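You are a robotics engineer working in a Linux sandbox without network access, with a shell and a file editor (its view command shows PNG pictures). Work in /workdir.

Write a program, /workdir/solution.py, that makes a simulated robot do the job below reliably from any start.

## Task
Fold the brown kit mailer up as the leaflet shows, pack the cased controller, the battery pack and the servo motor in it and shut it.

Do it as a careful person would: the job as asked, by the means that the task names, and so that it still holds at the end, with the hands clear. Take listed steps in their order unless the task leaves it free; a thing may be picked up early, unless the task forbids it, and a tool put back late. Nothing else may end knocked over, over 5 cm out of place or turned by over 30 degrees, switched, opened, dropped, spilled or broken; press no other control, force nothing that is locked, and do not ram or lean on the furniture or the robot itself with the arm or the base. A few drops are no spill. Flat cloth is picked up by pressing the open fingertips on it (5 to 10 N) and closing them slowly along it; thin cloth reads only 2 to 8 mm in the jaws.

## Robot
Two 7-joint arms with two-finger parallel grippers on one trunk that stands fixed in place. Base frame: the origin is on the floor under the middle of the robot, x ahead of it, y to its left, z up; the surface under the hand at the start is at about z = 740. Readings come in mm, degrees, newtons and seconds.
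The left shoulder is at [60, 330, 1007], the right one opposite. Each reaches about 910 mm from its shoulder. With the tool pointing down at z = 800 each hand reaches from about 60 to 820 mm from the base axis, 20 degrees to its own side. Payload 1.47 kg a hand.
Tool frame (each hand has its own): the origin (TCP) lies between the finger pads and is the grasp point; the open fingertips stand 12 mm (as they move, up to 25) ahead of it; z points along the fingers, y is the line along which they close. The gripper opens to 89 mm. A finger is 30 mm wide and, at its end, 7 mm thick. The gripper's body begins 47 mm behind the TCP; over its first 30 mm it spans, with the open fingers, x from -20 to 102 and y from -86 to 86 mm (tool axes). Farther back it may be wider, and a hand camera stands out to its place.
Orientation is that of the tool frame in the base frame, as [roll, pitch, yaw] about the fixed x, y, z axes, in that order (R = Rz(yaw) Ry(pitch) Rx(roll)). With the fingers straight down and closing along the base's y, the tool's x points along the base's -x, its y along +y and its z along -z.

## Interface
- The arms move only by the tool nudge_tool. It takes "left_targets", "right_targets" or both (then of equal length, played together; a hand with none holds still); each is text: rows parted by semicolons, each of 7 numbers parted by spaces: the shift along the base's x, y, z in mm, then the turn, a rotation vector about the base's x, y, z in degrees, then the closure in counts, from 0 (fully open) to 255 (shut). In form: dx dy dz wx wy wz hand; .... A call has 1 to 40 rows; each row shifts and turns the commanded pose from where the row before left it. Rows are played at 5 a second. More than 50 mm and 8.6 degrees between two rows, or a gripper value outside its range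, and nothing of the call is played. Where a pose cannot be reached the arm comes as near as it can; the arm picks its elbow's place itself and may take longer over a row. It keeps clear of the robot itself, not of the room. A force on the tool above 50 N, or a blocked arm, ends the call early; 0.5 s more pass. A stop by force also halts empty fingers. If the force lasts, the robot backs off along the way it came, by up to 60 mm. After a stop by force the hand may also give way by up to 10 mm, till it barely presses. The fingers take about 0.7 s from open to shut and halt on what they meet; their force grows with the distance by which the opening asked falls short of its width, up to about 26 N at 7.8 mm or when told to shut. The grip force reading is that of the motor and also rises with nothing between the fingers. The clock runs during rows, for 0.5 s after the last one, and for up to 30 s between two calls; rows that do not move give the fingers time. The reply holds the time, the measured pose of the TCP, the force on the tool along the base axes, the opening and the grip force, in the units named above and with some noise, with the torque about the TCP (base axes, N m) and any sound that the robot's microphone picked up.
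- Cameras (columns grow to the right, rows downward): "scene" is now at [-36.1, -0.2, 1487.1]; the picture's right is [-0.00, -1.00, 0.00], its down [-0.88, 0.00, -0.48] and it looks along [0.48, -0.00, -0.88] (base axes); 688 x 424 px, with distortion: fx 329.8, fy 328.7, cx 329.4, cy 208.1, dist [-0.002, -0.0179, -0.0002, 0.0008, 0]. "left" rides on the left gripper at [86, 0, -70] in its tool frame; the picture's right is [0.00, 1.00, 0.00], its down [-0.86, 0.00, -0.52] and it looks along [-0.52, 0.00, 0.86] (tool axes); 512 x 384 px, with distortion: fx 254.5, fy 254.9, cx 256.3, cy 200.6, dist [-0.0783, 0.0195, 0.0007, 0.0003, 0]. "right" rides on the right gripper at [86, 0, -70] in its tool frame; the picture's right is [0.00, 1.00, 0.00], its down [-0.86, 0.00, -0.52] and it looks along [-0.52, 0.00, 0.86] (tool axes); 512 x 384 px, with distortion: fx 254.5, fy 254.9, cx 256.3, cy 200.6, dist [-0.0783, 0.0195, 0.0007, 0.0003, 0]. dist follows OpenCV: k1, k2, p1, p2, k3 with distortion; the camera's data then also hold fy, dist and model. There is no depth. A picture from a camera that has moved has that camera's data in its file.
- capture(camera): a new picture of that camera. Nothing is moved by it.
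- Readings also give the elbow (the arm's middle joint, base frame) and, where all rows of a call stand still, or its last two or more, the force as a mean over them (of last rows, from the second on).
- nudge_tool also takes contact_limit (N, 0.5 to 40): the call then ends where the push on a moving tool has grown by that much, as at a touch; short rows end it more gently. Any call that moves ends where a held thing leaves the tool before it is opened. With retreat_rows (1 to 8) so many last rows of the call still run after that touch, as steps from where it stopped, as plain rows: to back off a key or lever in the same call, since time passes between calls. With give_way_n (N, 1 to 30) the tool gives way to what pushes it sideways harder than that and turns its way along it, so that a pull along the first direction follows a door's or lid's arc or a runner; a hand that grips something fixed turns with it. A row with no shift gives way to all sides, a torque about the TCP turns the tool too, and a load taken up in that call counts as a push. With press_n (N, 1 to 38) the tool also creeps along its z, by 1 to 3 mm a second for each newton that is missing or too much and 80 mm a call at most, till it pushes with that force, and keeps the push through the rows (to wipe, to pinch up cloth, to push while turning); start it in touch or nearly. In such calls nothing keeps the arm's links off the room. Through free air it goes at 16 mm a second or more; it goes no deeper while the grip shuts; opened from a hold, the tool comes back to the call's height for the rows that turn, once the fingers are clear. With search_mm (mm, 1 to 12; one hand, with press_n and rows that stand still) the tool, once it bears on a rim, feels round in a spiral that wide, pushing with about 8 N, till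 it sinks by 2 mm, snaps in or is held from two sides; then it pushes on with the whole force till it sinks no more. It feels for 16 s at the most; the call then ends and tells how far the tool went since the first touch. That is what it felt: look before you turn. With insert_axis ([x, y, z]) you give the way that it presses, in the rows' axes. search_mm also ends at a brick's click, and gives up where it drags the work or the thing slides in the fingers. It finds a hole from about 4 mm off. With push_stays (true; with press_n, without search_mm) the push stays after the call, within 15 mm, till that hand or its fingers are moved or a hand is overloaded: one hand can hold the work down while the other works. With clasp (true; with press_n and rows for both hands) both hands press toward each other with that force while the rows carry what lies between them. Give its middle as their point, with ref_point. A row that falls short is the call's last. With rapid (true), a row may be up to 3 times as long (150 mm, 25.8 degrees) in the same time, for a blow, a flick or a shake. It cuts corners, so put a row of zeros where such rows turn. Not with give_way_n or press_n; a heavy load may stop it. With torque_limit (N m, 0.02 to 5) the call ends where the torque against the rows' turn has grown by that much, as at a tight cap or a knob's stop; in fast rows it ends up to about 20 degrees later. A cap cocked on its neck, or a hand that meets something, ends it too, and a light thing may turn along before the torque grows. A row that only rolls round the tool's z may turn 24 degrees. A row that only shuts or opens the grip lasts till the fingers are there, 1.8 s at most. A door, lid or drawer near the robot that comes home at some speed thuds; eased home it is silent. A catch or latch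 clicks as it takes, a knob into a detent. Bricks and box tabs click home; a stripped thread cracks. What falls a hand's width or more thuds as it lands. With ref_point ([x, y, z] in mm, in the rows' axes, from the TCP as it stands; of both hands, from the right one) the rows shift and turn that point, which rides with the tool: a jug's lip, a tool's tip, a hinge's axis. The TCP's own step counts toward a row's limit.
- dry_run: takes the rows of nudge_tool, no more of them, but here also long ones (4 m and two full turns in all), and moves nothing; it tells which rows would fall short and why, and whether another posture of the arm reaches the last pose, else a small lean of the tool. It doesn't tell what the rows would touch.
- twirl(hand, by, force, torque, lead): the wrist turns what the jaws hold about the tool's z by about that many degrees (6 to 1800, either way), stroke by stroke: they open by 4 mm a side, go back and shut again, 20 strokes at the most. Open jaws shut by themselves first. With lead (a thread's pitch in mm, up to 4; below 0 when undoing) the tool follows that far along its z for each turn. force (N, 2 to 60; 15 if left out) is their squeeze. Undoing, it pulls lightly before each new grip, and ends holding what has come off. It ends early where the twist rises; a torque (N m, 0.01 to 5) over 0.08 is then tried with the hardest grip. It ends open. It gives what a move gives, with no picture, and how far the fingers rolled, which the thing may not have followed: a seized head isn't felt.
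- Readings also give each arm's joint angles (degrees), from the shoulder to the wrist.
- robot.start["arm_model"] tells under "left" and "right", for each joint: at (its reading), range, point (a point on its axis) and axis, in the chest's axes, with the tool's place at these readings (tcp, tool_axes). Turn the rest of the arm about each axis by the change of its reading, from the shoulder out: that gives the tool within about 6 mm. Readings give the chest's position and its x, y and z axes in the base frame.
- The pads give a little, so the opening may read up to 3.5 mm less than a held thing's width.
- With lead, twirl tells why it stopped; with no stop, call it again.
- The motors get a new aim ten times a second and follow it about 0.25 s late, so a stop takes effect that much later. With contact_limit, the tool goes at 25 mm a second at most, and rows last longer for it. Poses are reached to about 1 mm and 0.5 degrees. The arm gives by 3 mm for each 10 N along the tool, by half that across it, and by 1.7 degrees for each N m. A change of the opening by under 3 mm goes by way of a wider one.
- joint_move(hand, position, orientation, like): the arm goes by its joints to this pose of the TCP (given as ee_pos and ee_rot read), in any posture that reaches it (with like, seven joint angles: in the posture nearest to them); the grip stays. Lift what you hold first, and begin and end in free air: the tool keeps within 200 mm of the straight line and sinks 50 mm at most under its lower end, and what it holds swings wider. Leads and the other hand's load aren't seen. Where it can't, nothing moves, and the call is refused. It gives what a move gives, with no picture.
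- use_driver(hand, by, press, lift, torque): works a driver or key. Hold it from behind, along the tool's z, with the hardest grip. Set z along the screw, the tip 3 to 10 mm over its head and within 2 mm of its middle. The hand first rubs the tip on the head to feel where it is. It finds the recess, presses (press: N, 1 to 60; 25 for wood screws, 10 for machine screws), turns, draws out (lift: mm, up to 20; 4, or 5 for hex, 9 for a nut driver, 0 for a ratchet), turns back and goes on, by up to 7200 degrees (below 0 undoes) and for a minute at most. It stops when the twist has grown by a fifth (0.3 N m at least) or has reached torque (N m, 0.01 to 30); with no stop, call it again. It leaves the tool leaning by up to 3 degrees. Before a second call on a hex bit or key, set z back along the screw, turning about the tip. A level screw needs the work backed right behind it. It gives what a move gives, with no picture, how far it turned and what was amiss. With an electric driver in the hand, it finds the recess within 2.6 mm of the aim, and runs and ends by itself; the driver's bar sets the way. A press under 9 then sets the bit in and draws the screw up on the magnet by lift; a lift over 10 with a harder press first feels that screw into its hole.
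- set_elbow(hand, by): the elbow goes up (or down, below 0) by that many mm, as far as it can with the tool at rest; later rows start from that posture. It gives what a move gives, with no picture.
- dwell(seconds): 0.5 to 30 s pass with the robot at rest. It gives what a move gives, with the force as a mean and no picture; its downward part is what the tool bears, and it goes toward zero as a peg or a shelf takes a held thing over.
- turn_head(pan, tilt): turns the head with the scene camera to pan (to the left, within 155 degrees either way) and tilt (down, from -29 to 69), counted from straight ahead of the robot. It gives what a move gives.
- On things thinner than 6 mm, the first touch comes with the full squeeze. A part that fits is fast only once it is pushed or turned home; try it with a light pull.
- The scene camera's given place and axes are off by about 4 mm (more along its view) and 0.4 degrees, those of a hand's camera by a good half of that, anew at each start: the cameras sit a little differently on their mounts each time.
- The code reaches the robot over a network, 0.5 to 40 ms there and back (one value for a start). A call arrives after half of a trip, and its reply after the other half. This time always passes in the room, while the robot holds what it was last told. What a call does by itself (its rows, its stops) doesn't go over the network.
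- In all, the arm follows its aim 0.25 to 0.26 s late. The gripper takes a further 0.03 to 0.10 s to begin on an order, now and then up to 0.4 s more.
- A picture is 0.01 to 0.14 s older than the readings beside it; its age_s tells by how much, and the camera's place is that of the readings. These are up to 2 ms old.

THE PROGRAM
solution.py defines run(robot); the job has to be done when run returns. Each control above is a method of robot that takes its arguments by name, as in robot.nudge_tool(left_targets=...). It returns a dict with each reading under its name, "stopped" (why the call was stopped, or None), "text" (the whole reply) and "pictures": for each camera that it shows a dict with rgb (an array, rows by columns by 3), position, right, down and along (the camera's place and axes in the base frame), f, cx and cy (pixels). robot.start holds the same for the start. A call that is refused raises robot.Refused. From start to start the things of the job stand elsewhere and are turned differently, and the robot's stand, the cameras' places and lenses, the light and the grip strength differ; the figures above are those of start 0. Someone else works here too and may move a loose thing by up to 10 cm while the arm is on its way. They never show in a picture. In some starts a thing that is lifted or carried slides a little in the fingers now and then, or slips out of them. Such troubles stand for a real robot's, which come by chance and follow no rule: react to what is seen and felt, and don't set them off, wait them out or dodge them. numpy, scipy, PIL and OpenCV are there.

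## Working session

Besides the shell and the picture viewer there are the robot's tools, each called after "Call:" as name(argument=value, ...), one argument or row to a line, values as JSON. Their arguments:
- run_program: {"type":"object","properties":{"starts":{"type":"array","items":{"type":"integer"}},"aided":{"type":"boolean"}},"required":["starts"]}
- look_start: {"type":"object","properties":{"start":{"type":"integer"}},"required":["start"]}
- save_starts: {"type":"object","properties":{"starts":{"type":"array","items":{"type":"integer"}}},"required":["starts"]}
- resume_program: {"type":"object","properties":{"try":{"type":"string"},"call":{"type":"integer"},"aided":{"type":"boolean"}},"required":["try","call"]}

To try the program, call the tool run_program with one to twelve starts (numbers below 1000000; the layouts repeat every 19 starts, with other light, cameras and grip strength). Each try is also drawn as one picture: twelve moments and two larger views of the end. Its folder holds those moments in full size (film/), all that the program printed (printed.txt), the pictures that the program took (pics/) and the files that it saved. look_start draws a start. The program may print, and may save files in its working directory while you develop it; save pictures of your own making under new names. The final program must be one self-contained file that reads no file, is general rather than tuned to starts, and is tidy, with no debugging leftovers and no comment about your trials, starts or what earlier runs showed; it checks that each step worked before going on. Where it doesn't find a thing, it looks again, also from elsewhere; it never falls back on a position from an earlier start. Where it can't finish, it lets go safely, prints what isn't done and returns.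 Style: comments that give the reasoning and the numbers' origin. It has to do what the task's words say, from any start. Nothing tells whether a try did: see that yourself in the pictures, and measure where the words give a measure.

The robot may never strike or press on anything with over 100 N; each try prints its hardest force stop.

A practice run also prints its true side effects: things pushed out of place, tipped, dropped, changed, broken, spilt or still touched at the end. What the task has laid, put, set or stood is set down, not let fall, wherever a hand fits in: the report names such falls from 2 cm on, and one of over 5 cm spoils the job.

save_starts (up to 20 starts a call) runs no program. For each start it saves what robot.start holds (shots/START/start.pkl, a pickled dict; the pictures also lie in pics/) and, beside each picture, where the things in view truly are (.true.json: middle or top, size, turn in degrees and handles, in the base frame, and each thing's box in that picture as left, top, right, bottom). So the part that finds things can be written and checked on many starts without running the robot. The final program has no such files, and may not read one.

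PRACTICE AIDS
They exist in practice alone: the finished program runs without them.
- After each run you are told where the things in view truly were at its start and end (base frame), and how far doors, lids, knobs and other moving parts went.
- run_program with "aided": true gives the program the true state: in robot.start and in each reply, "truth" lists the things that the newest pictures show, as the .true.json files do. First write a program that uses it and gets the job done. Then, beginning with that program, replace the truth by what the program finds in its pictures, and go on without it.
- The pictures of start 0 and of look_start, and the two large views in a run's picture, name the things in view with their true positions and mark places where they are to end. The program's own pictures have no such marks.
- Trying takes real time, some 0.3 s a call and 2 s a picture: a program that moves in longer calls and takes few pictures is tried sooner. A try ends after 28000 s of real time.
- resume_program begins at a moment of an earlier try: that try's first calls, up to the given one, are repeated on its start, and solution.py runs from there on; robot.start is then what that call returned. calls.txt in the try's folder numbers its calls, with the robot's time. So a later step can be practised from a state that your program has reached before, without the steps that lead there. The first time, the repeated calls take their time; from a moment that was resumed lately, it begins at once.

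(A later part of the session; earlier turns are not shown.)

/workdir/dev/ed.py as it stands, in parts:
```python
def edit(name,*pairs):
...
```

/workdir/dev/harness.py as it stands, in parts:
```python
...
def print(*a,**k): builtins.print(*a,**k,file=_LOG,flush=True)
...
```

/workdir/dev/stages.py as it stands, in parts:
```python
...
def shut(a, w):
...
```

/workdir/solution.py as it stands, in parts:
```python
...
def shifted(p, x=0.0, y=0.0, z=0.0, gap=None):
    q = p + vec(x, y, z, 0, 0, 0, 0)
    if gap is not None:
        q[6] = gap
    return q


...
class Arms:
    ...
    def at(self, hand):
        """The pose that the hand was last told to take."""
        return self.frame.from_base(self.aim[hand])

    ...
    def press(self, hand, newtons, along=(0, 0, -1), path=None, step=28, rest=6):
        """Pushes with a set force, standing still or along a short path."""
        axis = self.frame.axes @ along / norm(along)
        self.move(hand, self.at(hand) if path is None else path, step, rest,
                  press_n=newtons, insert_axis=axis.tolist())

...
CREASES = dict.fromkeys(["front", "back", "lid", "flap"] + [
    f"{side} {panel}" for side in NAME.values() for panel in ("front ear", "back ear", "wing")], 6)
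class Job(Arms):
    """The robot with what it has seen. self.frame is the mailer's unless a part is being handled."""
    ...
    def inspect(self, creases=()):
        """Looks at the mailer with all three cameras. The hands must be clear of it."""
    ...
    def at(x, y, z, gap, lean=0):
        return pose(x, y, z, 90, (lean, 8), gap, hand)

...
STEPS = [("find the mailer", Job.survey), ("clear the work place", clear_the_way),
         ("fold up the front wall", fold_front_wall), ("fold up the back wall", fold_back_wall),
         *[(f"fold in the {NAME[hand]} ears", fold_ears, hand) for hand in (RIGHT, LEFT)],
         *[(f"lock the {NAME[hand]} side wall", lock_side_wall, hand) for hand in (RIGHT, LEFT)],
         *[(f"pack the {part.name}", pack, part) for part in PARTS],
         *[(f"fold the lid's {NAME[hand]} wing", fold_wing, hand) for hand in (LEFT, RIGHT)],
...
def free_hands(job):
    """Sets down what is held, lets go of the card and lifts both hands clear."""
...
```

```bash
cd /workdir; sed -n 800,1130p solution.py
```

```text
    job.move_both({-hand: level, hand: under(45, -90, 35, 18, -10)}, step=8)
    job.move(hand, [under(60, -120, 22), under(75, -150, 10), under(90, -180, 0, 22)], step=8)
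    job.move(hand, [astride(*tips, hand) for tips in
                    ((100, 100, 110), (86, 100, 104), (74, 106, 95), (66, 114, 85), (62, 114, 72))], step=5)


def gather_side_wall(job, hand):
    """Stands up a side wall that was rolled and has sprung half open: one finger below it, one above."""
    job.move(hand, [pose(-20, 270, 130, -150, gap=80, side=hand), astride(145, 200, 60, hand, 47)])
    job.move(hand, [astride(92, 145, 59, hand, 49), astride(62, 122, 58, hand, 43), astride(52, 108, 62, hand, 35)],
             step=6)


def lock_side_wall(job, hand):
    """Rolls a side wall over the ears and presses its tabs into their slots."""
    def jaws(inner, outer, z, lean=0):
        return astride(inner, outer, z, hand, lean)

    outer, top, inner = (NAME[hand] + crease for crease in (" outer", " top", " inner"))
    if job.angle(inner) > 90:  # it is locked already
        return
    hold_for_work(job, hand, 60)
    hold_by_flap(job, -hand)
    let_go(job, hand)
    job.move(hand, pose(-70, 240, 110, 90, side=hand))
    job.locate(creases=[outer] if job.angle(top) else [])
    (gather_side_wall if job.angle(top) else raise_side_wall)(job, hand)
    job.note({outer: 48, top: 50, inner: 60})  # as it would rest if let go from here on
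    job.move(hand, [jaws(62, 114, 60), jaws(64, 106, 48), jaws(68, 106, 34), jaws(72, 108, 18, -4)], step=5)
    # Only a squeeze low down drives the tabs across the base; higher up they jam on it. The squeeze is
    # eased while the fingers stroke downward, or the tabs would spring back onto the slots' rims.
    job.heard = ""
    job.move(hand, [jaws(80, 108, 18, -4), jaws(88, 108, 19, -4), jaws(94, 107, 20, -3), jaws(100, 100, 20)],
             step=2, rest=5)
    for gap, z in ((5.5, 20), (9, 13.5)):
        eased = jaws(100 - gap / 2, 100 + gap / 2, z)
        job.move(hand, [eased] * 3 + [shifted(eased, z=-6.5)], step=1, rest=1)
    # A push on top of the wall then sends them home.
    job.move(hand, [jaws(85, 115, 12)] * 4 + [jaws(85, 115, 85), jaws(100, 100, 82), jaws(100, 100, 73)],
             step=15, rest=2)
    job.press(hand, 13, rest=10)
    job.move(hand, [jaws(100, 100, 100), pose(-40, 240, 180, -170, side=hand)])
    if "click" not in job.heard:
        raise Trouble("the tabs have not clicked home")
    let_go(job, -hand)
    job.note({outer: 90, top: 82, inner: 98, NAME[hand] + " front ear": 90, NAME[hand] + " back ear": 90})
    job.inspect()


def fold_wing(job, hand):
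    """From the side, pushes a wing forward, then squeezes it against the lid."""
    def jaws(front, rear, y):
        return pose((front + rear) / 2, y, 135, 90, (0, 80), rear - front, hand)

    hold_for_work(job, -hand, 60)
    job.move(hand, [jaws(84, 84, 190), jaws(84, 84, 126)])
    job.move(hand, [jaws(45, 45, 126), jaws(28, 50, 116), jaws(26, 76, 100), jaws(26, 76, 48), jaws(26, 76, 48),
                    jaws(37.5, 58, 48)], step=8, rest=15)
    job.move(hand, [jaws(26, 76, 48)] * 3 + [jaws(20, 70, 100), jaws(20, 70, 190)], step=10)
    let_go(job, -hand)
    job.confirm({NAME[hand] + " wing": 90}, slack=12)


def fold_flap(job, hand):
    """Takes the tuck flap loosely from the side and rolls it forward till the fingers near the wing."""
    def on_flap(roll, gap, y=62):
        bend = roll - min(12, roll / 2)  # the flap lags by its play between the fingers
        return pose(HALF_X - 2 - 36 * sin(bend), y, 176 + 36 * cos(bend), 90 - roll, (0, 90), gap, hand)

    hold_for_work(job, -hand, 60)
    job.move(hand, [on_flap(0, 50, 190), on_flap(0, 50)], rest=1)
    job.move(hand, [on_flap(0, 8)] * 3 + [on_flap(t, 8) for t in (30, 60, 92)], rest=10)
    job.move(hand, [on_flap(70, 8), on_flap(50, 8)] + [on_flap(50, 24)] * 3 + [on_flap(50, 24, 190)])
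    let_go(job, -hand)
    job.confirm({"flap": 42}, slack=15)


def shut_lid(job, hand):
    """Spans lid and flap like a tent between the fingers. That keeps the flap bent past square while
    the lid comes down, so it enters behind the front wall. The other hand backs the box."""
    def jaws(front, rear):
        (x, z), span = np.add(front, rear) / 2, np.subtract(rear, front)
        return pose(x, 0, z, 90, (-np.degrees(np.arctan2(span[1], span[0])), 0), norm(span), hand)

    def tent(lid, flap, r, lean, slack=0):
        """One pad lies r mm down the flap, the other `slack` mm off the lid."""
        front = vec(-109 * sin(lid) - r * sin(lid + flap) + 1.5 * cos(lid + flap),
                    109 * cos(lid) + r * cos(lid + flap) + 1.5 * sin(lid + flap))
        gap = (1.5 - front @ vec(cos(lid), sin(lid))) / cos(lid - lean) + slack
        front += vec(HALF_X, WALL + 1.5)
        return jaws(front, front + gap * vec(cos(lean), sin(lean)))

    stop, first = pose(62, 0, 54, -90, (38, 42), 0, -hand), tent(1, 42, 33, 0, 28)
    job.move(hand, pose(-60, 200, 195, 90, side=hand))
    job.move(-hand, [pose(20, 260, 195, 0, side=-hand), shifted(stop, 40, -hand * 200, 60),
                     shifted(stop, 35, -hand * 120, 10), shifted(stop, 35), shifted(stop, 8)], rest=1)
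    job.move(hand, [shifted(first, -100, hand * 30, 45), shifted(first, z=45), shifted(first, z=2)], rest=1)
    job.move(-hand, stop, step=4)
    job.move(hand, [tent(4, 60, 35, 0, 25), tent(8, 77, 37, 0, 22), tent(15, 90, 38, 0, 18), tent(25, 102, 38, 5, 10),
                    tent(35, 110, 38, 10, 5), tent(43, 114, 36, 15)], step=6, rest=2)
    # The flap's end clears the front wall by a few mm only, so what the arms have given is made up for.
    given = job.tip(-hand)[0] - 63 + job.at(hand)[0] - job.tip(hand)[0]
    job.move(hand, [shifted(tent(*shape), given) for shape in
                    ((47, 114, 36, 17), (57, 114, 35, 20), (65, 111, 32, 20), (73, 104, 24, 20))], step=4, rest=2)
    # With the flap inside, the rear finger presses the lid home.
    job.move(hand, [jaws((-74, 76), (-22, 86)), jaws((-80, 70), (-28, 74)), jaws((-80, 68), (-28, 68)),
                    jaws((-80, 64), (-28, 64))], step=4, rest=20)
    job.move(hand, shifted(job.at(hand), z=40), step=4)
    job.move_both({-hand: [shifted(stop, 20), shifted(stop, 20, -hand * 150, 60)],
                   hand: pose(-54, 150, 150, 90, side=hand)})
    job.note({"flap": 90})
    job.confirm({"lid": 90}, slack=5)


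# ---------------------------------------------------------------- the parts

# Where each part goes (Y in the mailer): side by side, with a finger's thickness between them and
# all within 86 mm of the middle, since the lid's wings come down just outside that.
SLOT = {CONTROLLER: -54, BATTERY: 53, SERVO: -2}


def nearer_hand(spot):
    return LEFT if spot[1] > 0 else RIGHT


def from_shoulder(spot):
    """Distance and bearing of a spot from the shoulder on its side."""
    x, y = spot[:2] - SHOULDER[nearer_hand(spot)]
    return np.hypot(x, y), np.degrees(np.arctan2(y, x))


def pick_up(job, part, spot, cam, lean, across=False):
    """Grips a part by its long sides (with `across`, by either pair), the camera as near azimuth `cam`
    as that allows and the hand leaning toward it. job.frame is then the part's; gives the grip in it."""
    hand, quarter = nearer_hand(spot), 90 if across else 180
    # The fingertips' lower corners stay 4.5 mm off the table; the servo, which is set down between
    # the others, is held higher.
    clear = 4.5 + 15 * abs(sin(lean)) + 5 * (part is SERVO)
    # Others work here too, so the part is looked at from 70 mm up and once more between the open fingers.
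    height = 70
    for _ in range(8):
        turns = round((cam - spot[2]) / quarter) * quarter
        width = part.length if turns % 180 else part.width
        job.frame = Frame(spot[0], spot[1], spot[2] + turns)
        grip = pose(0.4 * lean, 0, clear, 0, (lean, 0), min(width + 24, 89))
        job.move(hand, shifted(grip, z=max(height, 25)), rest=2)
        touched = height == 0 and job.move(hand, grip, step=5, contact_limit=4)
        seen = next(iter(job.spots(job.look(NAME[hand]), part, spot, 180)), None)
        same = seen is not None and norm(seen[:2] - spot[:2]) < 13 and abs(sin(seen[2] - spot[2])) < 0.2
        if same and height == 0 and not touched:
            # The fingers meet it slowly; 8 mm short of its width they have their full force.
            job.move(hand, [shifted(grip, gap=width + more) for more in (12, 6, 2, -2, -6, -12)], rest=2)
            if not width - 8 < job.opening(hand) < width + 2:
                break
            job.loaded = hand
            return job.at(hand)
        if height == 0:
            job.move(hand, shifted(job.at(hand), z=70))
            clear += 1.5 * same  # it may lie on card
        elif seen is None:
            break
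        height = 0 if height and norm(seen[:2] - spot[:2]) < 25 else 70
        spot = spot if seen is None else seen
    raise Trouble(f"the fingers have missed the {part.name}")


def set_down(job, hand, p, release=12):
    """Lowers the load toward p till it touches, which is early if it has slid in the fingers.
    The hand recoils from a touch, so it bears down lightly once more before it opens by `release` mm."""
    down = (p - job.at(hand))[:3]
    job.move(hand, p, step=2, contact_limit=3, carrying=True)
    job.press(hand, 1.5, down, rest=5)
    job.move(hand, shifted(job.at(hand), gap=min(job.opening(hand) + release, 89)), rest=3)
    job.loaded = None


def set_aside(job, part, swept=()):
    """Moves a part to the side if it lies where the hands work or the card (`swept`) will pass,
    or too far off for the upright grip that packing needs."""
    def room(spot):
        """The least margin: the hands need 330 mm on either side, a part reaches 45 mm from its
        middle, and the open fingers need 80 mm between two parts."""
        margins = [abs(spot[1]) - 330, job.inside_table(spot) - 45, 600 - from_shoulder(spot)[0]]
        margins += [-cv2.pointPolygonTest(shape, (spot[0], spot[1]), True) - 48 for shape in swept]
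        return min(margins + [norm(spot[:2] - other[:2]) - 80 for other in others])

    spot = job.find(part)
    others = [other for kind in PARTS if kind is not part
              for other in job.spots(job.views["scene"], kind)]
    if room(spot) > 0:
        return spot
    hand, (distance, bearing) = nearer_hand(spot), from_shoulder(spot)
    places = [vec(x, hand * y) for x in range(340, 621, 20) for y in range(360, 581, 20)]
    place = min(places, key=lambda p: (-min(room(p), 30), norm(p - spot[:2])))
    # Upright, a hand reaches 700 mm from its shoulder; leaning back, farther.
    grip = pick_up(job, part, spot, bearing, -np.clip((distance - 620) / 6, 0, 28), across=distance > 620)
    # It is lifted just over the other parts, so that it has not far to fall if it slips.
    job.move(hand, shifted(grip, z=28), step=14, carrying=True)
    job.frame = Frame(*place, job.frame.yaw)
    job.move(hand, [shifted(grip, z=28), shifted(grip, z=12)], rest=1, carrying=True)
    set_down(job, hand, shifted(grip, z=-3))
    job.move(hand, shifted(job.at(hand), z=100))
    job.overview()
    return job.find(part)


def clear_the_way(job):
    """Frees the blank's way to the work place. A second round finds what was moved during the first."""
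    here = vec(job.state["x"], job.state["y"], job.state["yaw"])
    swept = [cv2.convexHull(np.float32(solid[:, :2])) for place in np.linspace(here, (*near_place(job), 0), 6)
             for solid in corners(dict(zip(PLACE, place)))]
    job.overview()
    for part in 2 * PARTS:
        set_aside(job, part, swept)
    job.inspect()


def drag(job, hand, top, way):
    """Slides a part that lies too near a wall to be gripped, by pressing the shut fingertips on its `top`."""
    up, beside = 90 * vec(0, sin(top[5]), cos(top[5])), pose(-20, hand * 240, 150, top[3])
    job.note({})
    job.reach(hand, [beside, shifted(top, *up), shifted(top, *up / 3)])
    job.press(hand, 4, -up, rest=20)
    job.press(hand, 4, path=shifted(job.at(hand), *way), step=3, rest=2)
    job.move(hand, [shifted(job.at(hand), *up), beside])
    job.inspect()


def carry_in(job, part):
    """Takes a part from the table to its slot. The open hand needs 240 mm from the mailer's middle."""
    spot = job.find(part)
    hand, (x, y) = nearer_hand(spot), job.from_mailer(spot)
    if abs(y) < HALF_Y:
        raise Trouble(f"the {part.name} lies where no hand gets at it")
    if abs(y) < 240:
        drag(job, hand, pose(x, abs(y), part.height, 90, (0, 12), 0, hand), (0, hand * 270 - y))
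    # In the mailer the camera points to the robot and the hand leans 10 degrees that way, clear of the
    # lid. Beside a wall it also leans inward, since its knuckles are wider than the fingers.
    grip = pick_up(job, part, set_aside(job, part), -45 * hand, 10)
    job.move(hand, shifted(grip, z=28), step=14, carrying=True)
    job.note({})
    lean = 0 if part is SERVO else -16 * np.sign(SLOT[part])
    down = pose(-6, hand * SLOT[part], CARD + grip[2] + part.width / 2 * abs(sin(lean)), -180,
                (-10, hand * lean), grip[6], hand)
    up = vec(0, sin(lean), cos(lean))
    # It is carried low, and turned where the camera swings clear of the wing.
    turning = [pose(-20, 280, grip[2] + 28, cam, (10 * cos(cam), 10 * sin(cam)), grip[6], hand)
               for cam in np.linspace(hand * job.at(hand)[3], -160, 6)]
    over = [pose(-20, y, z, -175, (-10, 0), grip[6], hand) for y, z in ((190, grip[2] + 28), (140, 100))]
    job.move(hand, turning + over + [shifted(down, *(85 * up)), shifted(down, *(22 * up))],
             step=34, rest=1, carrying=True)
    set_down(job, hand, shifted(down, *(-2 * up)), 6 if lean else 3.5)
    job.move(hand, shifted(job.at(hand), *(90 * up)), step=12)
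    job.move(hand, pose(-30, 250, 130, -160, side=hand))
    job.inspect()


def place_in_mailer(job, part):
    """Where the last inspection shows a part between the walls, or None. Of the hands' cameras,
    the one on the far side has the freer view."""
    raised, middle = part._replace(height=CARD + part.height), (job.state["x"], job.state["y"])
    finds = [(side, *job.from_mailer(spot)) for side, camera in {**NAME, 0: "scene"}.items()
             for spot in job.spots(job.views[camera], raised, middle, 150)]
    finds = [(not side, side * y, x, y) for side, x, y in finds if abs(x) < HALF_X and abs(y) < HALF_Y]
    return vec(*min(finds)[2:]) if finds else None


def pack(job, part):
    """Puts a part in its slot. One that has slipped from the fingers or been pushed aside is slid
    there, and looked at again in a second round."""
    if place_in_mailer(job, part) is None:
        carry_in(job, part)
    for packed in 2 * PARTS[:PARTS.index(part) + 1]:
        place = place_in_mailer(job, packed)
        if place is None:
            raise Trouble(f"the {packed.name} is not in the mailer")
        (x, y), way = place, (0, SLOT[packed]) - place
        if abs(way).max() > 11:  # then it would be in the way of a wing or the flap
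            top = pose(np.clip(x, -20, 0), y, CARD + packed.height, 180, (-10, np.clip(-y / 3, -16, 16)))
            drag(job, nearer_hand(place), top, way)


# ---------------------------------------------------------------- the job

STEPS = [("find the mailer", Job.survey), ("clear the work place", clear_the_way),
         ("fold up the front wall", fold_front_wall), ("fold up the back wall", fold_back_wall),
         *[(f"fold in the {NAME[hand]} ears", fold_ears, hand) for hand in (RIGHT, LEFT)],
         *[(f"lock the {NAME[hand]} side wall", lock_side_wall, hand) for hand in (RIGHT, LEFT)],
         *[(f"pack the {part.name}", pack, part) for part in PARTS],
         *[(f"fold the lid's {NAME[hand]} wing", fold_wing, hand) for hand in (LEFT, RIGHT)],
         ("fold the tuck flap", fold_flap, RIGHT), ("shut the lid", shut_lid, LEFT)]


def free_hands(job):
    """Sets down what is held, lets go of the card and lifts both hands clear."""
    job.note({})
    for hand in NAME:
        with suppress(Trouble, job.robot.Refused):
            p = job.at(hand)
            if job.loaded == hand and job.opening(hand) > p[6] + 5:
                set_down(job, hand, shifted(p, z=8 - p[2]))
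            let_go(job, hand)
    job.loaded = None


def attempt(job, step, *arguments):
    """Runs a step, which checks its own result, up to eight times. Gives what went wrong, or None."""
    failure = None
    for _ in range(8):
        try:
            if failure and job.table is not None:
                job.inspect([*CREASES, "left outer", "right outer"])
            step(job, *arguments)
            return None
        except (Trouble, job.robot.Refused) as trouble:
            failure = str(trouble)
            free_hands(job)
    return failure


def run(robot):
    job = Job(robot)
    for number, (_, *step) in enumerate(STEPS):
        failure = attempt(job, *step)
        if failure:
            print(f"Stopped: {failure}. Not done: {', '.join(what for what, *_ in STEPS[number:])}.")
            return
    print("The mailer is folded, packed and shut.")
```

```bash
cd /workdir; ls runs | tail -25; cat dev/mk.py; cat dev/harness.py; cat dev/ed.py; cat dev/s.sh
```

```text
062_start24
062_start25
062_start26
062_start27
062_start31
062_start32
062_start33
062_start35
063_start22
064_start22
065_start123
065_start124
065_start125
065_start126
065_start127
065_start128
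065_start129
065_start130
065_start131
065_start132
065_start133
065_start134
066_start123
067_start123
068_start123
#!/usr/bin/env python3
# mk.py final | mk.py last_step | mk.py last_step try first_step [call "state changes"]  (prints the call to resume from)
import sys
src=''.join(open(f'/workdir/dev/{f}.py').read() for f in 'core vision job fold parts main'.split())
if sys.argv[1]!='final':
    n,first,saved=0,0,None
    if len(sys.argv)>2:
        first=int(sys.argv[3]); l=[l for l in open(f'/workdir/runs/{sys.argv[2]}/states.txt') if l.split()[1:3]==['STEP',str(first)]][0].split(' ',3)
        n,saved=int(l[0]),eval(l[3]); print('resume call',n)
        if len(sys.argv)>4: n=int(sys.argv[4]); saved[0].update(eval(sys.argv[5]))
    src+=open('/workdir/dev/harness.py').read()+f'def run(robot): _run(robot,{n},{first},{sys.argv[1]},{saved})\n'
open('/workdir/solution.py','w').write(src); compile(src,'solution.py','exec')


# ======== harness
import builtins, traceback, time
np.set_printoptions(precision=1,suppress=True,linewidth=200)
_LOG=open('log.txt','w'); _ST=open('states.txt','w')
def print(*a,**k): builtins.print(*a,**k,file=_LOG,flush=True)
SH={'front wall':'F','back wall':'B','lid':'lid','tuck flap':'tk','left front ear':'lfe','right front ear':'rfe','left back ear':'lbe','right back ear':'rbe','left outer wall':'lo','left wall top':'lt','left inner wall':'li','right outer wall':'ro','right wall top':'rt','right inner wall':'ri','left lid wing':'lw','right lid wing':'rw'}
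MY={'front':'F','back':'B','lid':'lid','flap':'tk','left front ear':'lfe','right front ear':'rfe','left back ear':'lbe','right back ear':'rbe','left wing':'lw','right wing':'rw'}
_prev={}; _T={}; _J=open('joints.txt','w')
def angles(full=False):
    o=[]
    for k,v in SH.items():
        t=_T.get('brown kit mailer '+k)
        if t and (abs(t['now']-_prev.get(v,0))>1.2 or full and abs(t['now'])>1.2): o.append('%s=%.0f'%(v,t['now'])); _prev[v]=t['now']
    m=_T.get('brown kit mailer')
    if m:
        s='box(%d %d %d y%.0f t%s)'%(*m['centre'],m['yaw']+90,m['tilt'])
        if s!=_prev.get('box') or full: o.append(s)
        _prev['box']=s
    return ' '.join(o)
def items():
    m=_T.get('brown kit mailer')
    return ' '.join('%s%s y%d t%d'%(p.colour[0],f3(Frame(*m['centre'][:2],m['yaw']+90).from_base(np.r_[_T[p.name]['centre'],0,0,0,0])[:3]),_T[p.name]['yaw'],_T[p.name]['tilt']) for p in PARTS if p.name in _T) if m else ''
def held(s):
    if not s.loaded: return ''
    p=s._measured(s.loaded,s.opening(s.loaded),False); c=[((np.array(_T[q.name]['centre'])-p[:3])@attitude(p),_T[q.name]['tilt']) for q in PARTS if q.name in _T]
    d,t=min(c,key=lambda x:norm(x[0])); return 'HELD%s t%d'%(f3(d),t)
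def f3(v,n=0): return '('+' '.join('%.*f'%(n,x) for x in v)+')'
_mb=Arms.move_both
def _move_both(s,paths,*a,**k):
    s.robot.x=[]
    try: return _mb(s,paths,*a,**k)
    finally:
        fr=[f for f in traceback.extract_stack()[:-1] if f.name not in('move','press','move_both','wait')][-1]
        r=s.reading
        if fr.name not in('hover','inspect','overview') or s.robot.x: print('%d t%.0f %s'%(s.robot.n,r['t'],fr.name[:12]),*['%s%s F%s'%(NAME[h][0],f3(s.tip(h)),f3(s.force(h),1) if norm(s.force(h))>1.3 else '')+(' w%.1f'%s.opening(h) if abs(s.opening(h)-s.aim[h][6])>1 else '') for h in paths],angles(),held(s),*s.robot.x)
Arms.move_both=_move_both
class Counted:
    def __init__(s,r,n): s.r=r; s.n=n; s.start=r.start; s.Refused=r.Refused; s.x=[]
    def __getattr__(s,k):
        def f(**kw):
            s.n+=1
            try: r=getattr(s.r,k)(**kw)
            except s.Refused as e: print('!! REFUSED',k,str(e)[:200]); raise
            _T.update({t['name']:t for t in r.get('truth',[])})
            if r.get('stopped'): s.x.append(r['stopped'][11:75])
            s.x+=[l[:160] for l in r['text'].split('\n') if any(w in l for w in('reach','sound','click','heard','thud'))]
            if k=='joint_move' and r.get('stopped'): print('!! joint_move',r['stopped'])
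            if k=='capture': cv2.imwrite('s%d.png'%s.n,r['pictures'][kw['camera']]['rgb'][...,::-1]); __import__('json').dump({a:np.array(b).tolist() for a,b in r['pictures'][kw['camera']].items() if a!='rgb'}|{'camera':kw['camera']},open('s%d.json'%s.n,'w'))
            if 'left_joint angles' in r: builtins.print(s.n,*r['left_joint angles'],*r['right_joint angles'],file=_J,flush=True)
            return r
        return f
def _wrap(name):
    g=getattr(Job,name)
    def f(s,*a,**k):
        builtins.print(s.robot.n,name,{k:float(v) for k,v in s.state.items()},file=_ST,flush=True)
        g(s,*a,**k); st=s.state
        print('%d SEEN'%s.robot.n,*['%s=%.0f'%(v,st[k]) for k,v in MY.items() if abs(st.get(k,0))>2.5],'box(%.1f %.1f y%.1f t%.0f) mis%.3f'%(st['x'],st['y'],st['yaw'],-st.get('rock',0),s.views['scene'].misfit(st)),'| TRUE',angles(True))
    setattr(Job,name,f)
_wrap('locate'); _wrap('survey')
_pim=place_in_mailer
def place_in_mailer(job,part):
    p=_pim(job,part); s=None if p is None else f3(p)
    if s!=_prev.get(part): print('PLACE',part.colour,s)
    _prev[part]=s; return p
Trouble.__init__=lambda s,*a:(print('!! TROUBLE',str(a[0])[:110]),Exception.__init__(s,*a))[1]
def _run(robot,n,first,last,saved):
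    job=Job(Counted(robot,n))
    if saved:
        job.note(saved[0]); job.table=np.float32(saved[1])
        for c in('left','right','scene'): job.look(c)
    try:
        for i,(what,*step) in list(enumerate(STEPS))[first:last]:
            print('==',i,what,'call',job.robot.n)
            if i: builtins.print(job.robot.n,'STEP',i,({k:float(v) for k,v in job.state.items()},job.table.tolist()),file=_ST,flush=True)
            if attempt(job,*step): print('!! GAVE UP',what); break
            if 'pack' in what or 'shut' in what or 'clear' in what: print('ITEMS',items())
        else: print('== END',angles(True))
    except Exception: print('!!',traceback.format_exc()[-900:])
def edit(name,*pairs):
    f=f'/workdir/dev/{name}.py'; s=open(f).read()
    for a,b in zip(pairs[::2],pairs[1::2]):
        if '…' in a:
            p,q=a.split('…'); assert s.count(p)==1,(s.count(p),p); i=s.index(p); j=s.index(q,i+len(p))+len(q); s=s[:i]+b+s[j:]
        else:
            assert s.count(a)==1,(s.count(a),a); s=s.replace(a,b)
    open(f,'w').write(s)
#!/bin/bash
# summary of a run number
cd /workdir; for d in runs/$1_*; do echo "## $d"; grep -E "^!!|^== END|^== [0-9]" $d/log.txt | awk '/^== [0-9]/{s=$2; next} {print "  ["s"] "$0}' | sed 's/ [lr][fb]e=90//g; s/ [lr]o=90//g' | cut -c1-${2:-150}; grep ITEMS $d/log.txt | tail -1; done
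```

```bash
cd /workdir; for d in runs/066* runs/067* runs/068*; do echo == $d; ls $d; tail -n 12 $d/printed.txt | cut -c1-400; tail -n 12 $d/log.txt 2>/dev/null | cut -c1-400; done
```

```text
== runs/066_start123
calls.txt
film
film.png
joints.txt
log.txt
pics
printed.txt
s10.json
s10.png
s110.json
s110.png
s111.json
s111.png
s112.json
s112.png
s126.json
s126.png
s127.json
s127.png
s128.json
s128.png
s138.json
s138.png
s14.json
s14.png
s156.json
s156.png
s157.json
s157.png
s158.json
s158.png
s16.json
s16.png
s168.json
s168.png
s186.json
s186.png
s187.json
s187.png
s188.json
s188.png
s19.json
s19.png
s190.json
s190.png
s193.json
s193.png
s206.json
s206.png
s207.json
s207.png
s208.json
s208.png
s210.json
s210.png
s213.json
s213.png
s226.json
s226.png
s227.json
s227.png
s228.json
s228.png
s230.json
s230.png
s233.json
s233.png
s246.json
s246.png
s247.json
s247.png
s248.json
s248.png
s260.json
s260.png
s261.json
s261.png
s262.json
s262.png
s274.json
s274.png
s275.json
s275.png
s276.json
s276.png
s289.json
s289.png
s290.json
s290.png
s291.json
s291.png
s30.json
s30.png
s305.json
s305.png
s306.json
s306.png
s307.json
s307.png
s35.json
s35.png
s36.json
s36.png
s37.json
s37.png
s4.json
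s4.png
s42.json
s42.png
s6.json
s6.png
s65.json
s65.png
s66.json
s66.png
s67.json
s67.png
s7.json
s7.png
s83.json
s83.png
s9.json
s9.png
s94.json
s94.png
s95.json
s95.png
s96.json
s96.png
solution.py
states.txt
292 t699 shut_lid l(-59 200 195) F  
293 t707 shut_lid r(70 1 54) F  
294 t710 shut_lid l(58 -0 203) F lid=2 
295 t711 shut_lid r(63 -1 55) F box(436 0 741 y-1 t0) 
296 t716 shut_lid l(-15 -1 120) F(-4.1 0.1 4.7) w40.7 lid=47 tk=116 box(437 -1 741 y-1 t0) 
297 t720 shut_lid l(-29 -1 85) F(2.1 -0.6 4.5) lid=67 tk=113 lw=89 box(436 -1 741 y-1 t0)  row 14 (left hand): the held thing left the tool; the commanded 
298 t726 shut_lid l(-53 -0 65) F(0.6 -1.2 2.9) lid=91 tk=88 box(424 0 741 y-1 t0) 
299 t729 shut_lid l(-52 0 104) F  
300 t732 shut_lid r(80 -150 114) F l(-53 151 150) F  
307 SEEN F=90 B=90 lid=90 tk=90 lfe=82 rfe=82 lbe=81 rbe=82 lw=87 rw=89 box(423.6 -0.2 y-1.2 t-0) mis0.000 | TRUE F=89 B=91 lid=91 tk=88 lfe=90 rfe=90 lbe=90 rbe=90 lo=90 lt=84 li=96 ro=90 rt=82 ri=98 lw=89 rw=89 box(424 0 741 y-1 t0)
ITEMS b(-3 -58 12) y-1 t0 g(1 56 11) y179 t0 y(-2 -2 13) y-1 t0
== END F=89 B=91 lid=91 tk=88 lfe=90 rfe=90 lbe=90 rbe=90 lo=90 lt=84 li=96 ro=90 rt=82 ri=98 lw=89 rw=89 box(424 0 741 y-1 t0)
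== runs/067_start123
calls.txt
film
film.png
printed.txt
solution.py
None [261.8, 44.0, 880.1] [418.5, -44.7, 770.3] [-0.2, -0.6, -0.4] [-4.3, -5.8, 25.1]
== runs/068_start123
calls.txt
film
film.png
printed.txt
solution.py
stopped in row 9 (right hand): the force on the tool passed its limit at 50 N (the readings are from after the stop); the commanded pose is now the measured one [434.2, -43.9, 771.4] [-0.4, -0.9, 2.4] 34.7 [13.3, 30.8, 19.8, 110.9, 4.9, 57.0, 37.1]
```

```bash
cd /workdir; for d in runs/066_start123 runs/062_start20 runs/062_start23; do echo == $d; awk '/^== 2/{p=1} /^== 3/{p=0} p' $d/log.txt | cut -c1-230 | head -24; done; sed -n 36,46p runs/065_start123/calls.txt | cut -c1-260; cat runs/068_start123/solution.py | tail -12
```

```text
== runs/066_start123
== 2 fold up the front wall call 37
38 t68 fold_front_w r(71 -121 109) F l(-76 87 119) F  
39 t71 reach r(83 20 10) F  
40 t73 hold_down r(82 20 8) F(-3.3 -5.0 21.7) box(327 -52 742 y-8 t0) 
41 t77 fold_front_w r(101 24 7) F(-7.5 -1.3 23.6) w37.5 box(344 -51 742 y-8 t0) 
42 SEEN tk=3 box(342.7 -51.5 y-7.4 t0) mis0.001 | TRUE box(344 -51 742 y-8 t0)
43 t79 reach l(-96 27 7) F  
44 t82 fold_front_w l(-96 27 3) F(0.1 0.4 1.4)  
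45 t84 fold_front_w l(-90 26 3) F(-2.5 -0.1 1.8)  
46 t86 fold_front_w l(-88 27 3) F(-5.1 0.0 1.7) w61.6 box(345 -51 742 y-8 t0) 
47 t90 lift_edge l(-80 28 35) F(-8.7 1.1 0.5) w62.1 F=4 B=9 box(350 -51 750 y-8 t9) 
48 t94 lift_edge l(-59 27 91) F(-7.7 0.3 2.9) w62.1 F=8 B=27 box(356 -52 768 y-8 t27) 
49 t98 fold_front_w l(-58 27 91) F(-8.5 0.8 3.2) w62.1  
50 t100 fold_front_w l(-110 27 56) F F=1 B=6 box(350 -51 748 y-8 t6) 
51 t102 fold_front_w l(-130 26 17) F  
52 t103 fold_front_w l(-133 26 4) F  
53 t105 fold_front_w l(-125 26 4) F(-5.5 -0.7 0.5)  
54 t109 lift_edge l(-117 26 39) F(-7.3 -1.2 1.8) B=17 box(352 -51 758 y-8 t17) 
55 t113 lift_edge l(-87 25 95) F(-5.5 -0.5 2.2) F=6 B=36 box(361 -53 776 y-8 t37) 
56 t116 fold_front_w l(-86 26 96) F(-5.4 -0.3 2.2)  
57 t122 fold_front_w l(-28 26 33) F(-10.4 1.0 4.5) F=137 B=8 lfe=-3 rfe=-3 lo=2 box(351 -52 749 y-7 t8) 
58 t131 fold_front_w l(-24 25 21) F(-13.3 0.9 7.0) F=145 B=-0 lfe=-20 rfe=-20 box(352 -52 741 y-7 t0) 
59 t136 fold_front_w l(-90 27 121) F F=85 B=5 lfe=-6 box(352 -52 747 y-7 t5) 
60 t138 let_go r(86 15 86) F rfe=-6 box(349 -54 747 y-7 t6) 
== runs/062_start20
== 2 fold up the front wall call 59
60 t97 fold_front_w l(69 119 110) F r(-75 -87 120) F  
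61 t100 reach l(81 -21 12) F  
62 t101 reach l(83 -20 10) F  
63 t103 hold_down l(83 -22 8) F(-3.5 4.8 21.2) w37.5 box(374 -22 742 y5 t0) 
64 t106 fold_front_w l(100 -26 8) F(-8.6 2.0 23.6) w37.2 box(389 -24 742 y4 t0) 
65 SEEN tk=3 box(388.3 -24.1 y4.3 t-0) mis0.001 | TRUE box(389 -24 742 y4 t0)
66 t108 reach r(-96 -27 8) F  
67 t109 reach r(-96 -26 6) F  
68 t112 fold_front_w r(-96 -26 3) F(0.0 -0.4 1.6)  
69 t114 fold_front_w r(-89 -26 3) F(-2.4 -0.5 1.4) box(390 -24 742 y4 t0) 
70 t116 fold_front_w r(-87 -26 3) F(-5.1 -1.0 2.1) box(392 -24 742 y4 t0) 
71 t120 lift_edge r(-79 -27 35) F(-9.2 0.7 0.7) w61.5 F=5 B=9 box(397 -24 750 y4 t9) 
72 t124 lift_edge r(-58 -26 91) F(-8.0 -1.8 2.4) w61.5 F=8 B=26 box(402 -24 767 y4 t27) 
73 t128 fold_front_w r(-58 -26 91) F(-8.5 -1.6 2.9) w61.5 box(403 -24 767 y4 t27) 
74 t130 fold_front_w r(-110 -26 56) F F=1 B=6 box(397 -24 747 y4 t6) 
75 t132 fold_front_w r(-131 -26 16) F  
76 t133 fold_front_w r(-132 -26 4) F(1.6 -0.5 -0.5)  
77 t134 fold_front_w r(-124 -27 3) F(-5.6 0.2 0.7)  
78 t139 lift_edge r(-117 -27 38) F(-7.9 -1.0 1.3) B=16 box(399 -24 758 y4 t17) 
79 t143 lift_edge r(-86 -27 96) F(-5.0 -0.9 1.9) F=6 B=36 box(408 -23 775 y4 t36) 
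80 t145 fold_front_w r(-86 -26 96) F(-5.2 -0.6 2.1)  
81 t152 fold_front_w r(-29 -26 34) F(-9.8 -0.7 4.5) F=137 B=8 lfe=-3 rfe=-3 ro=2 box(398 -23 750 y4 t9) 
82 t160 fold_front_w r(-23 -26 20) F(-13.1 -0.0 6.9) F=145 B=-0 lfe=-18 rfe=-18 box(399 -23 741 y4 t0) 
== runs/062_start23
== 2 fold up the front wall call 69
70 t113 fold_front_w l(70 118 110) F r(-76 -88 120) F  
71 t116 reach l(81 -21 11) F(0.3 1.6 0.0)  
72 t118 hold_down l(82 -22 8) F(-2.8 6.3 20.4) w37.9 box(370 -93 742 y6 t0) 
73 t122 fold_front_w l(97 -27 8) F(-8.7 2.5 24.3) w37.4 box(384 -96 742 y6 t0) 
74 SEEN tk=3 box(384.4 -95.9 y6.1 t0) mis0.001 | TRUE box(384 -96 742 y6 t0)
75 t124 reach r(-98 -26 8) F box(385 -96 742 y6 t0) 
76 t125 reach r(-95 -26 7) F  
77 t127 fold_front_w r(-95 -26 3) F(-0.6 -0.1 1.7)  
78 t130 fold_front_w r(-90 -26 3) F(-3.0 -0.5 2.2) box(386 -96 742 y6 t0) 
79 t134 lift_edge r(-79 -27 36) F(-8.4 0.7 0.6) w61.4 F=4 B=9 box(393 -96 750 y6 t9) 
80 t138 lift_edge r(-57 -27 92) F(-7.8 -2.0 2.5) w61.4 F=8 B=27 box(399 -95 767 y6 t27) 
81 t141 fold_front_w r(-57 -27 92) F(-8.3 -1.8 3.0) w61.4  
82 t143 fold_front_w r(-107 -27 57) F F=1 B=6 box(393 -96 747 y6 t6) 
83 t145 fold_front_w r(-132 -26 16) F  
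84 t146 fold_front_w r(-132 -26 6) F(-0.0 -1.0 -1.1)  
85 t148 fold_front_w r(-123 -28 4) F(-5.1 0.5 0.5) box(394 -96 747 y6 t6) 
86 t152 lift_edge r(-116 -28 39) F(-7.7 0.4 1.6) B=17 ro=1 box(396 -96 758 y6 t17) 
87 t156 lift_edge r(-86 -27 96) F(-4.9 -0.3 2.0) F=6 B=36 box(405 -95 775 y6 t36) 
88 t159 fold_front_w r(-86 -27 96) F(-5.3 -0.7 2.6)  
89 t166 fold_front_w r(-28 -26 34) F(-8.8 -0.1 4.2) F=136 B=9 lfe=-3 rfe=-3 lo=2 box(395 -96 750 y6 t9) 
90 t174 fold_front_w r(-23 -26 20) F(-12.7 -0.6 6.9) F=145 B=-0 lfe=-18 rfe=-18 box(395 -96 741 y6 t0) 
91 t179 fold_front_w r(-91 -26 123) F F=85 B=7 rfe=-4 box(395 -96 748 y6 t7) 
92 t182 let_go l(85 -15 86) F(0.9 0.7 -0.9) lfe=-4 box(391 -93 748 y6 t7) 
36 62.2 s capture
37 62.3 s capture
38 68.1 s nudge_tool
39 70.7 s nudge_tool
40 73.0 s nudge_tool
41 75.1 s nudge_tool
42 77.5 s nudge_tool
43 79.8 s nudge_tool
44 81.6 s nudge_tool
45 83.6 s joint_move
46 84.8 s joint_move
def run(robot):
    s = robot.start
    print(s["stopped"], s["right_ee_pos"], s["right_ft_force"], s["right_gripper_width"], s["right_joint angles"])
```

```bash
cd /workdir/dev; cat > /tmp/e.py <<'EOF'
import sys; sys.path.insert(0,'/workdir/dev')
from ed import edit
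edit('fold',
'''        # The finger needs table to stand on. The holder drags the blank, as it grips better than the table.
        job.press(holder, 24, path=shifted(job.at(holder), 22), step=3)
''',
'''        # The finger needs table to stand on. The holder drags the blank, as it grips better than the table.
        # It eases off meanwhile, since the force of a moving arm is unsteady.
        job.press(holder, 13, path=[job.at(holder)] * 5 + [shifted(job.at(holder), 22)], step=3, rest=2)
        job.press(holder, 24)
''')
edit('main',
'''def attempt(job, step, *arguments):…    print("The mailer is folded, packed and shut.")''',
'''def attempt(job, what, step, *arguments):
    """Runs a step, which checks its own result, up to eight times. Gives whether it worked."""
    for failures in range(8):
        try:
            if failures and job.table is not None:
                job.inspect([*CREASES, "left outer", "right outer"])
            step(job, *arguments)
            return True
        except (Trouble, job.robot.Refused) as trouble:
            print(f"An attempt to {what} failed: {trouble}.")
            free_hands(job)
    return False


def run(robot):
    job = Job(robot)
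    for number, step in enumerate(STEPS):
        if not attempt(job, *step):
            print(f"Not done: {', '.join(what for what, *_ in STEPS[number:])}.")
            return
    print("The mailer is folded, packed and shut.")''')
edit('harness',"if attempt(job,*step): print","if not attempt(job,what,*step): print")
EOF
python3 /tmp/e.py && cd .. && dev/mk.py 3 && tail -1 solution.py
```

```text
def run(robot): _run(robot,0,0,3,None)
```

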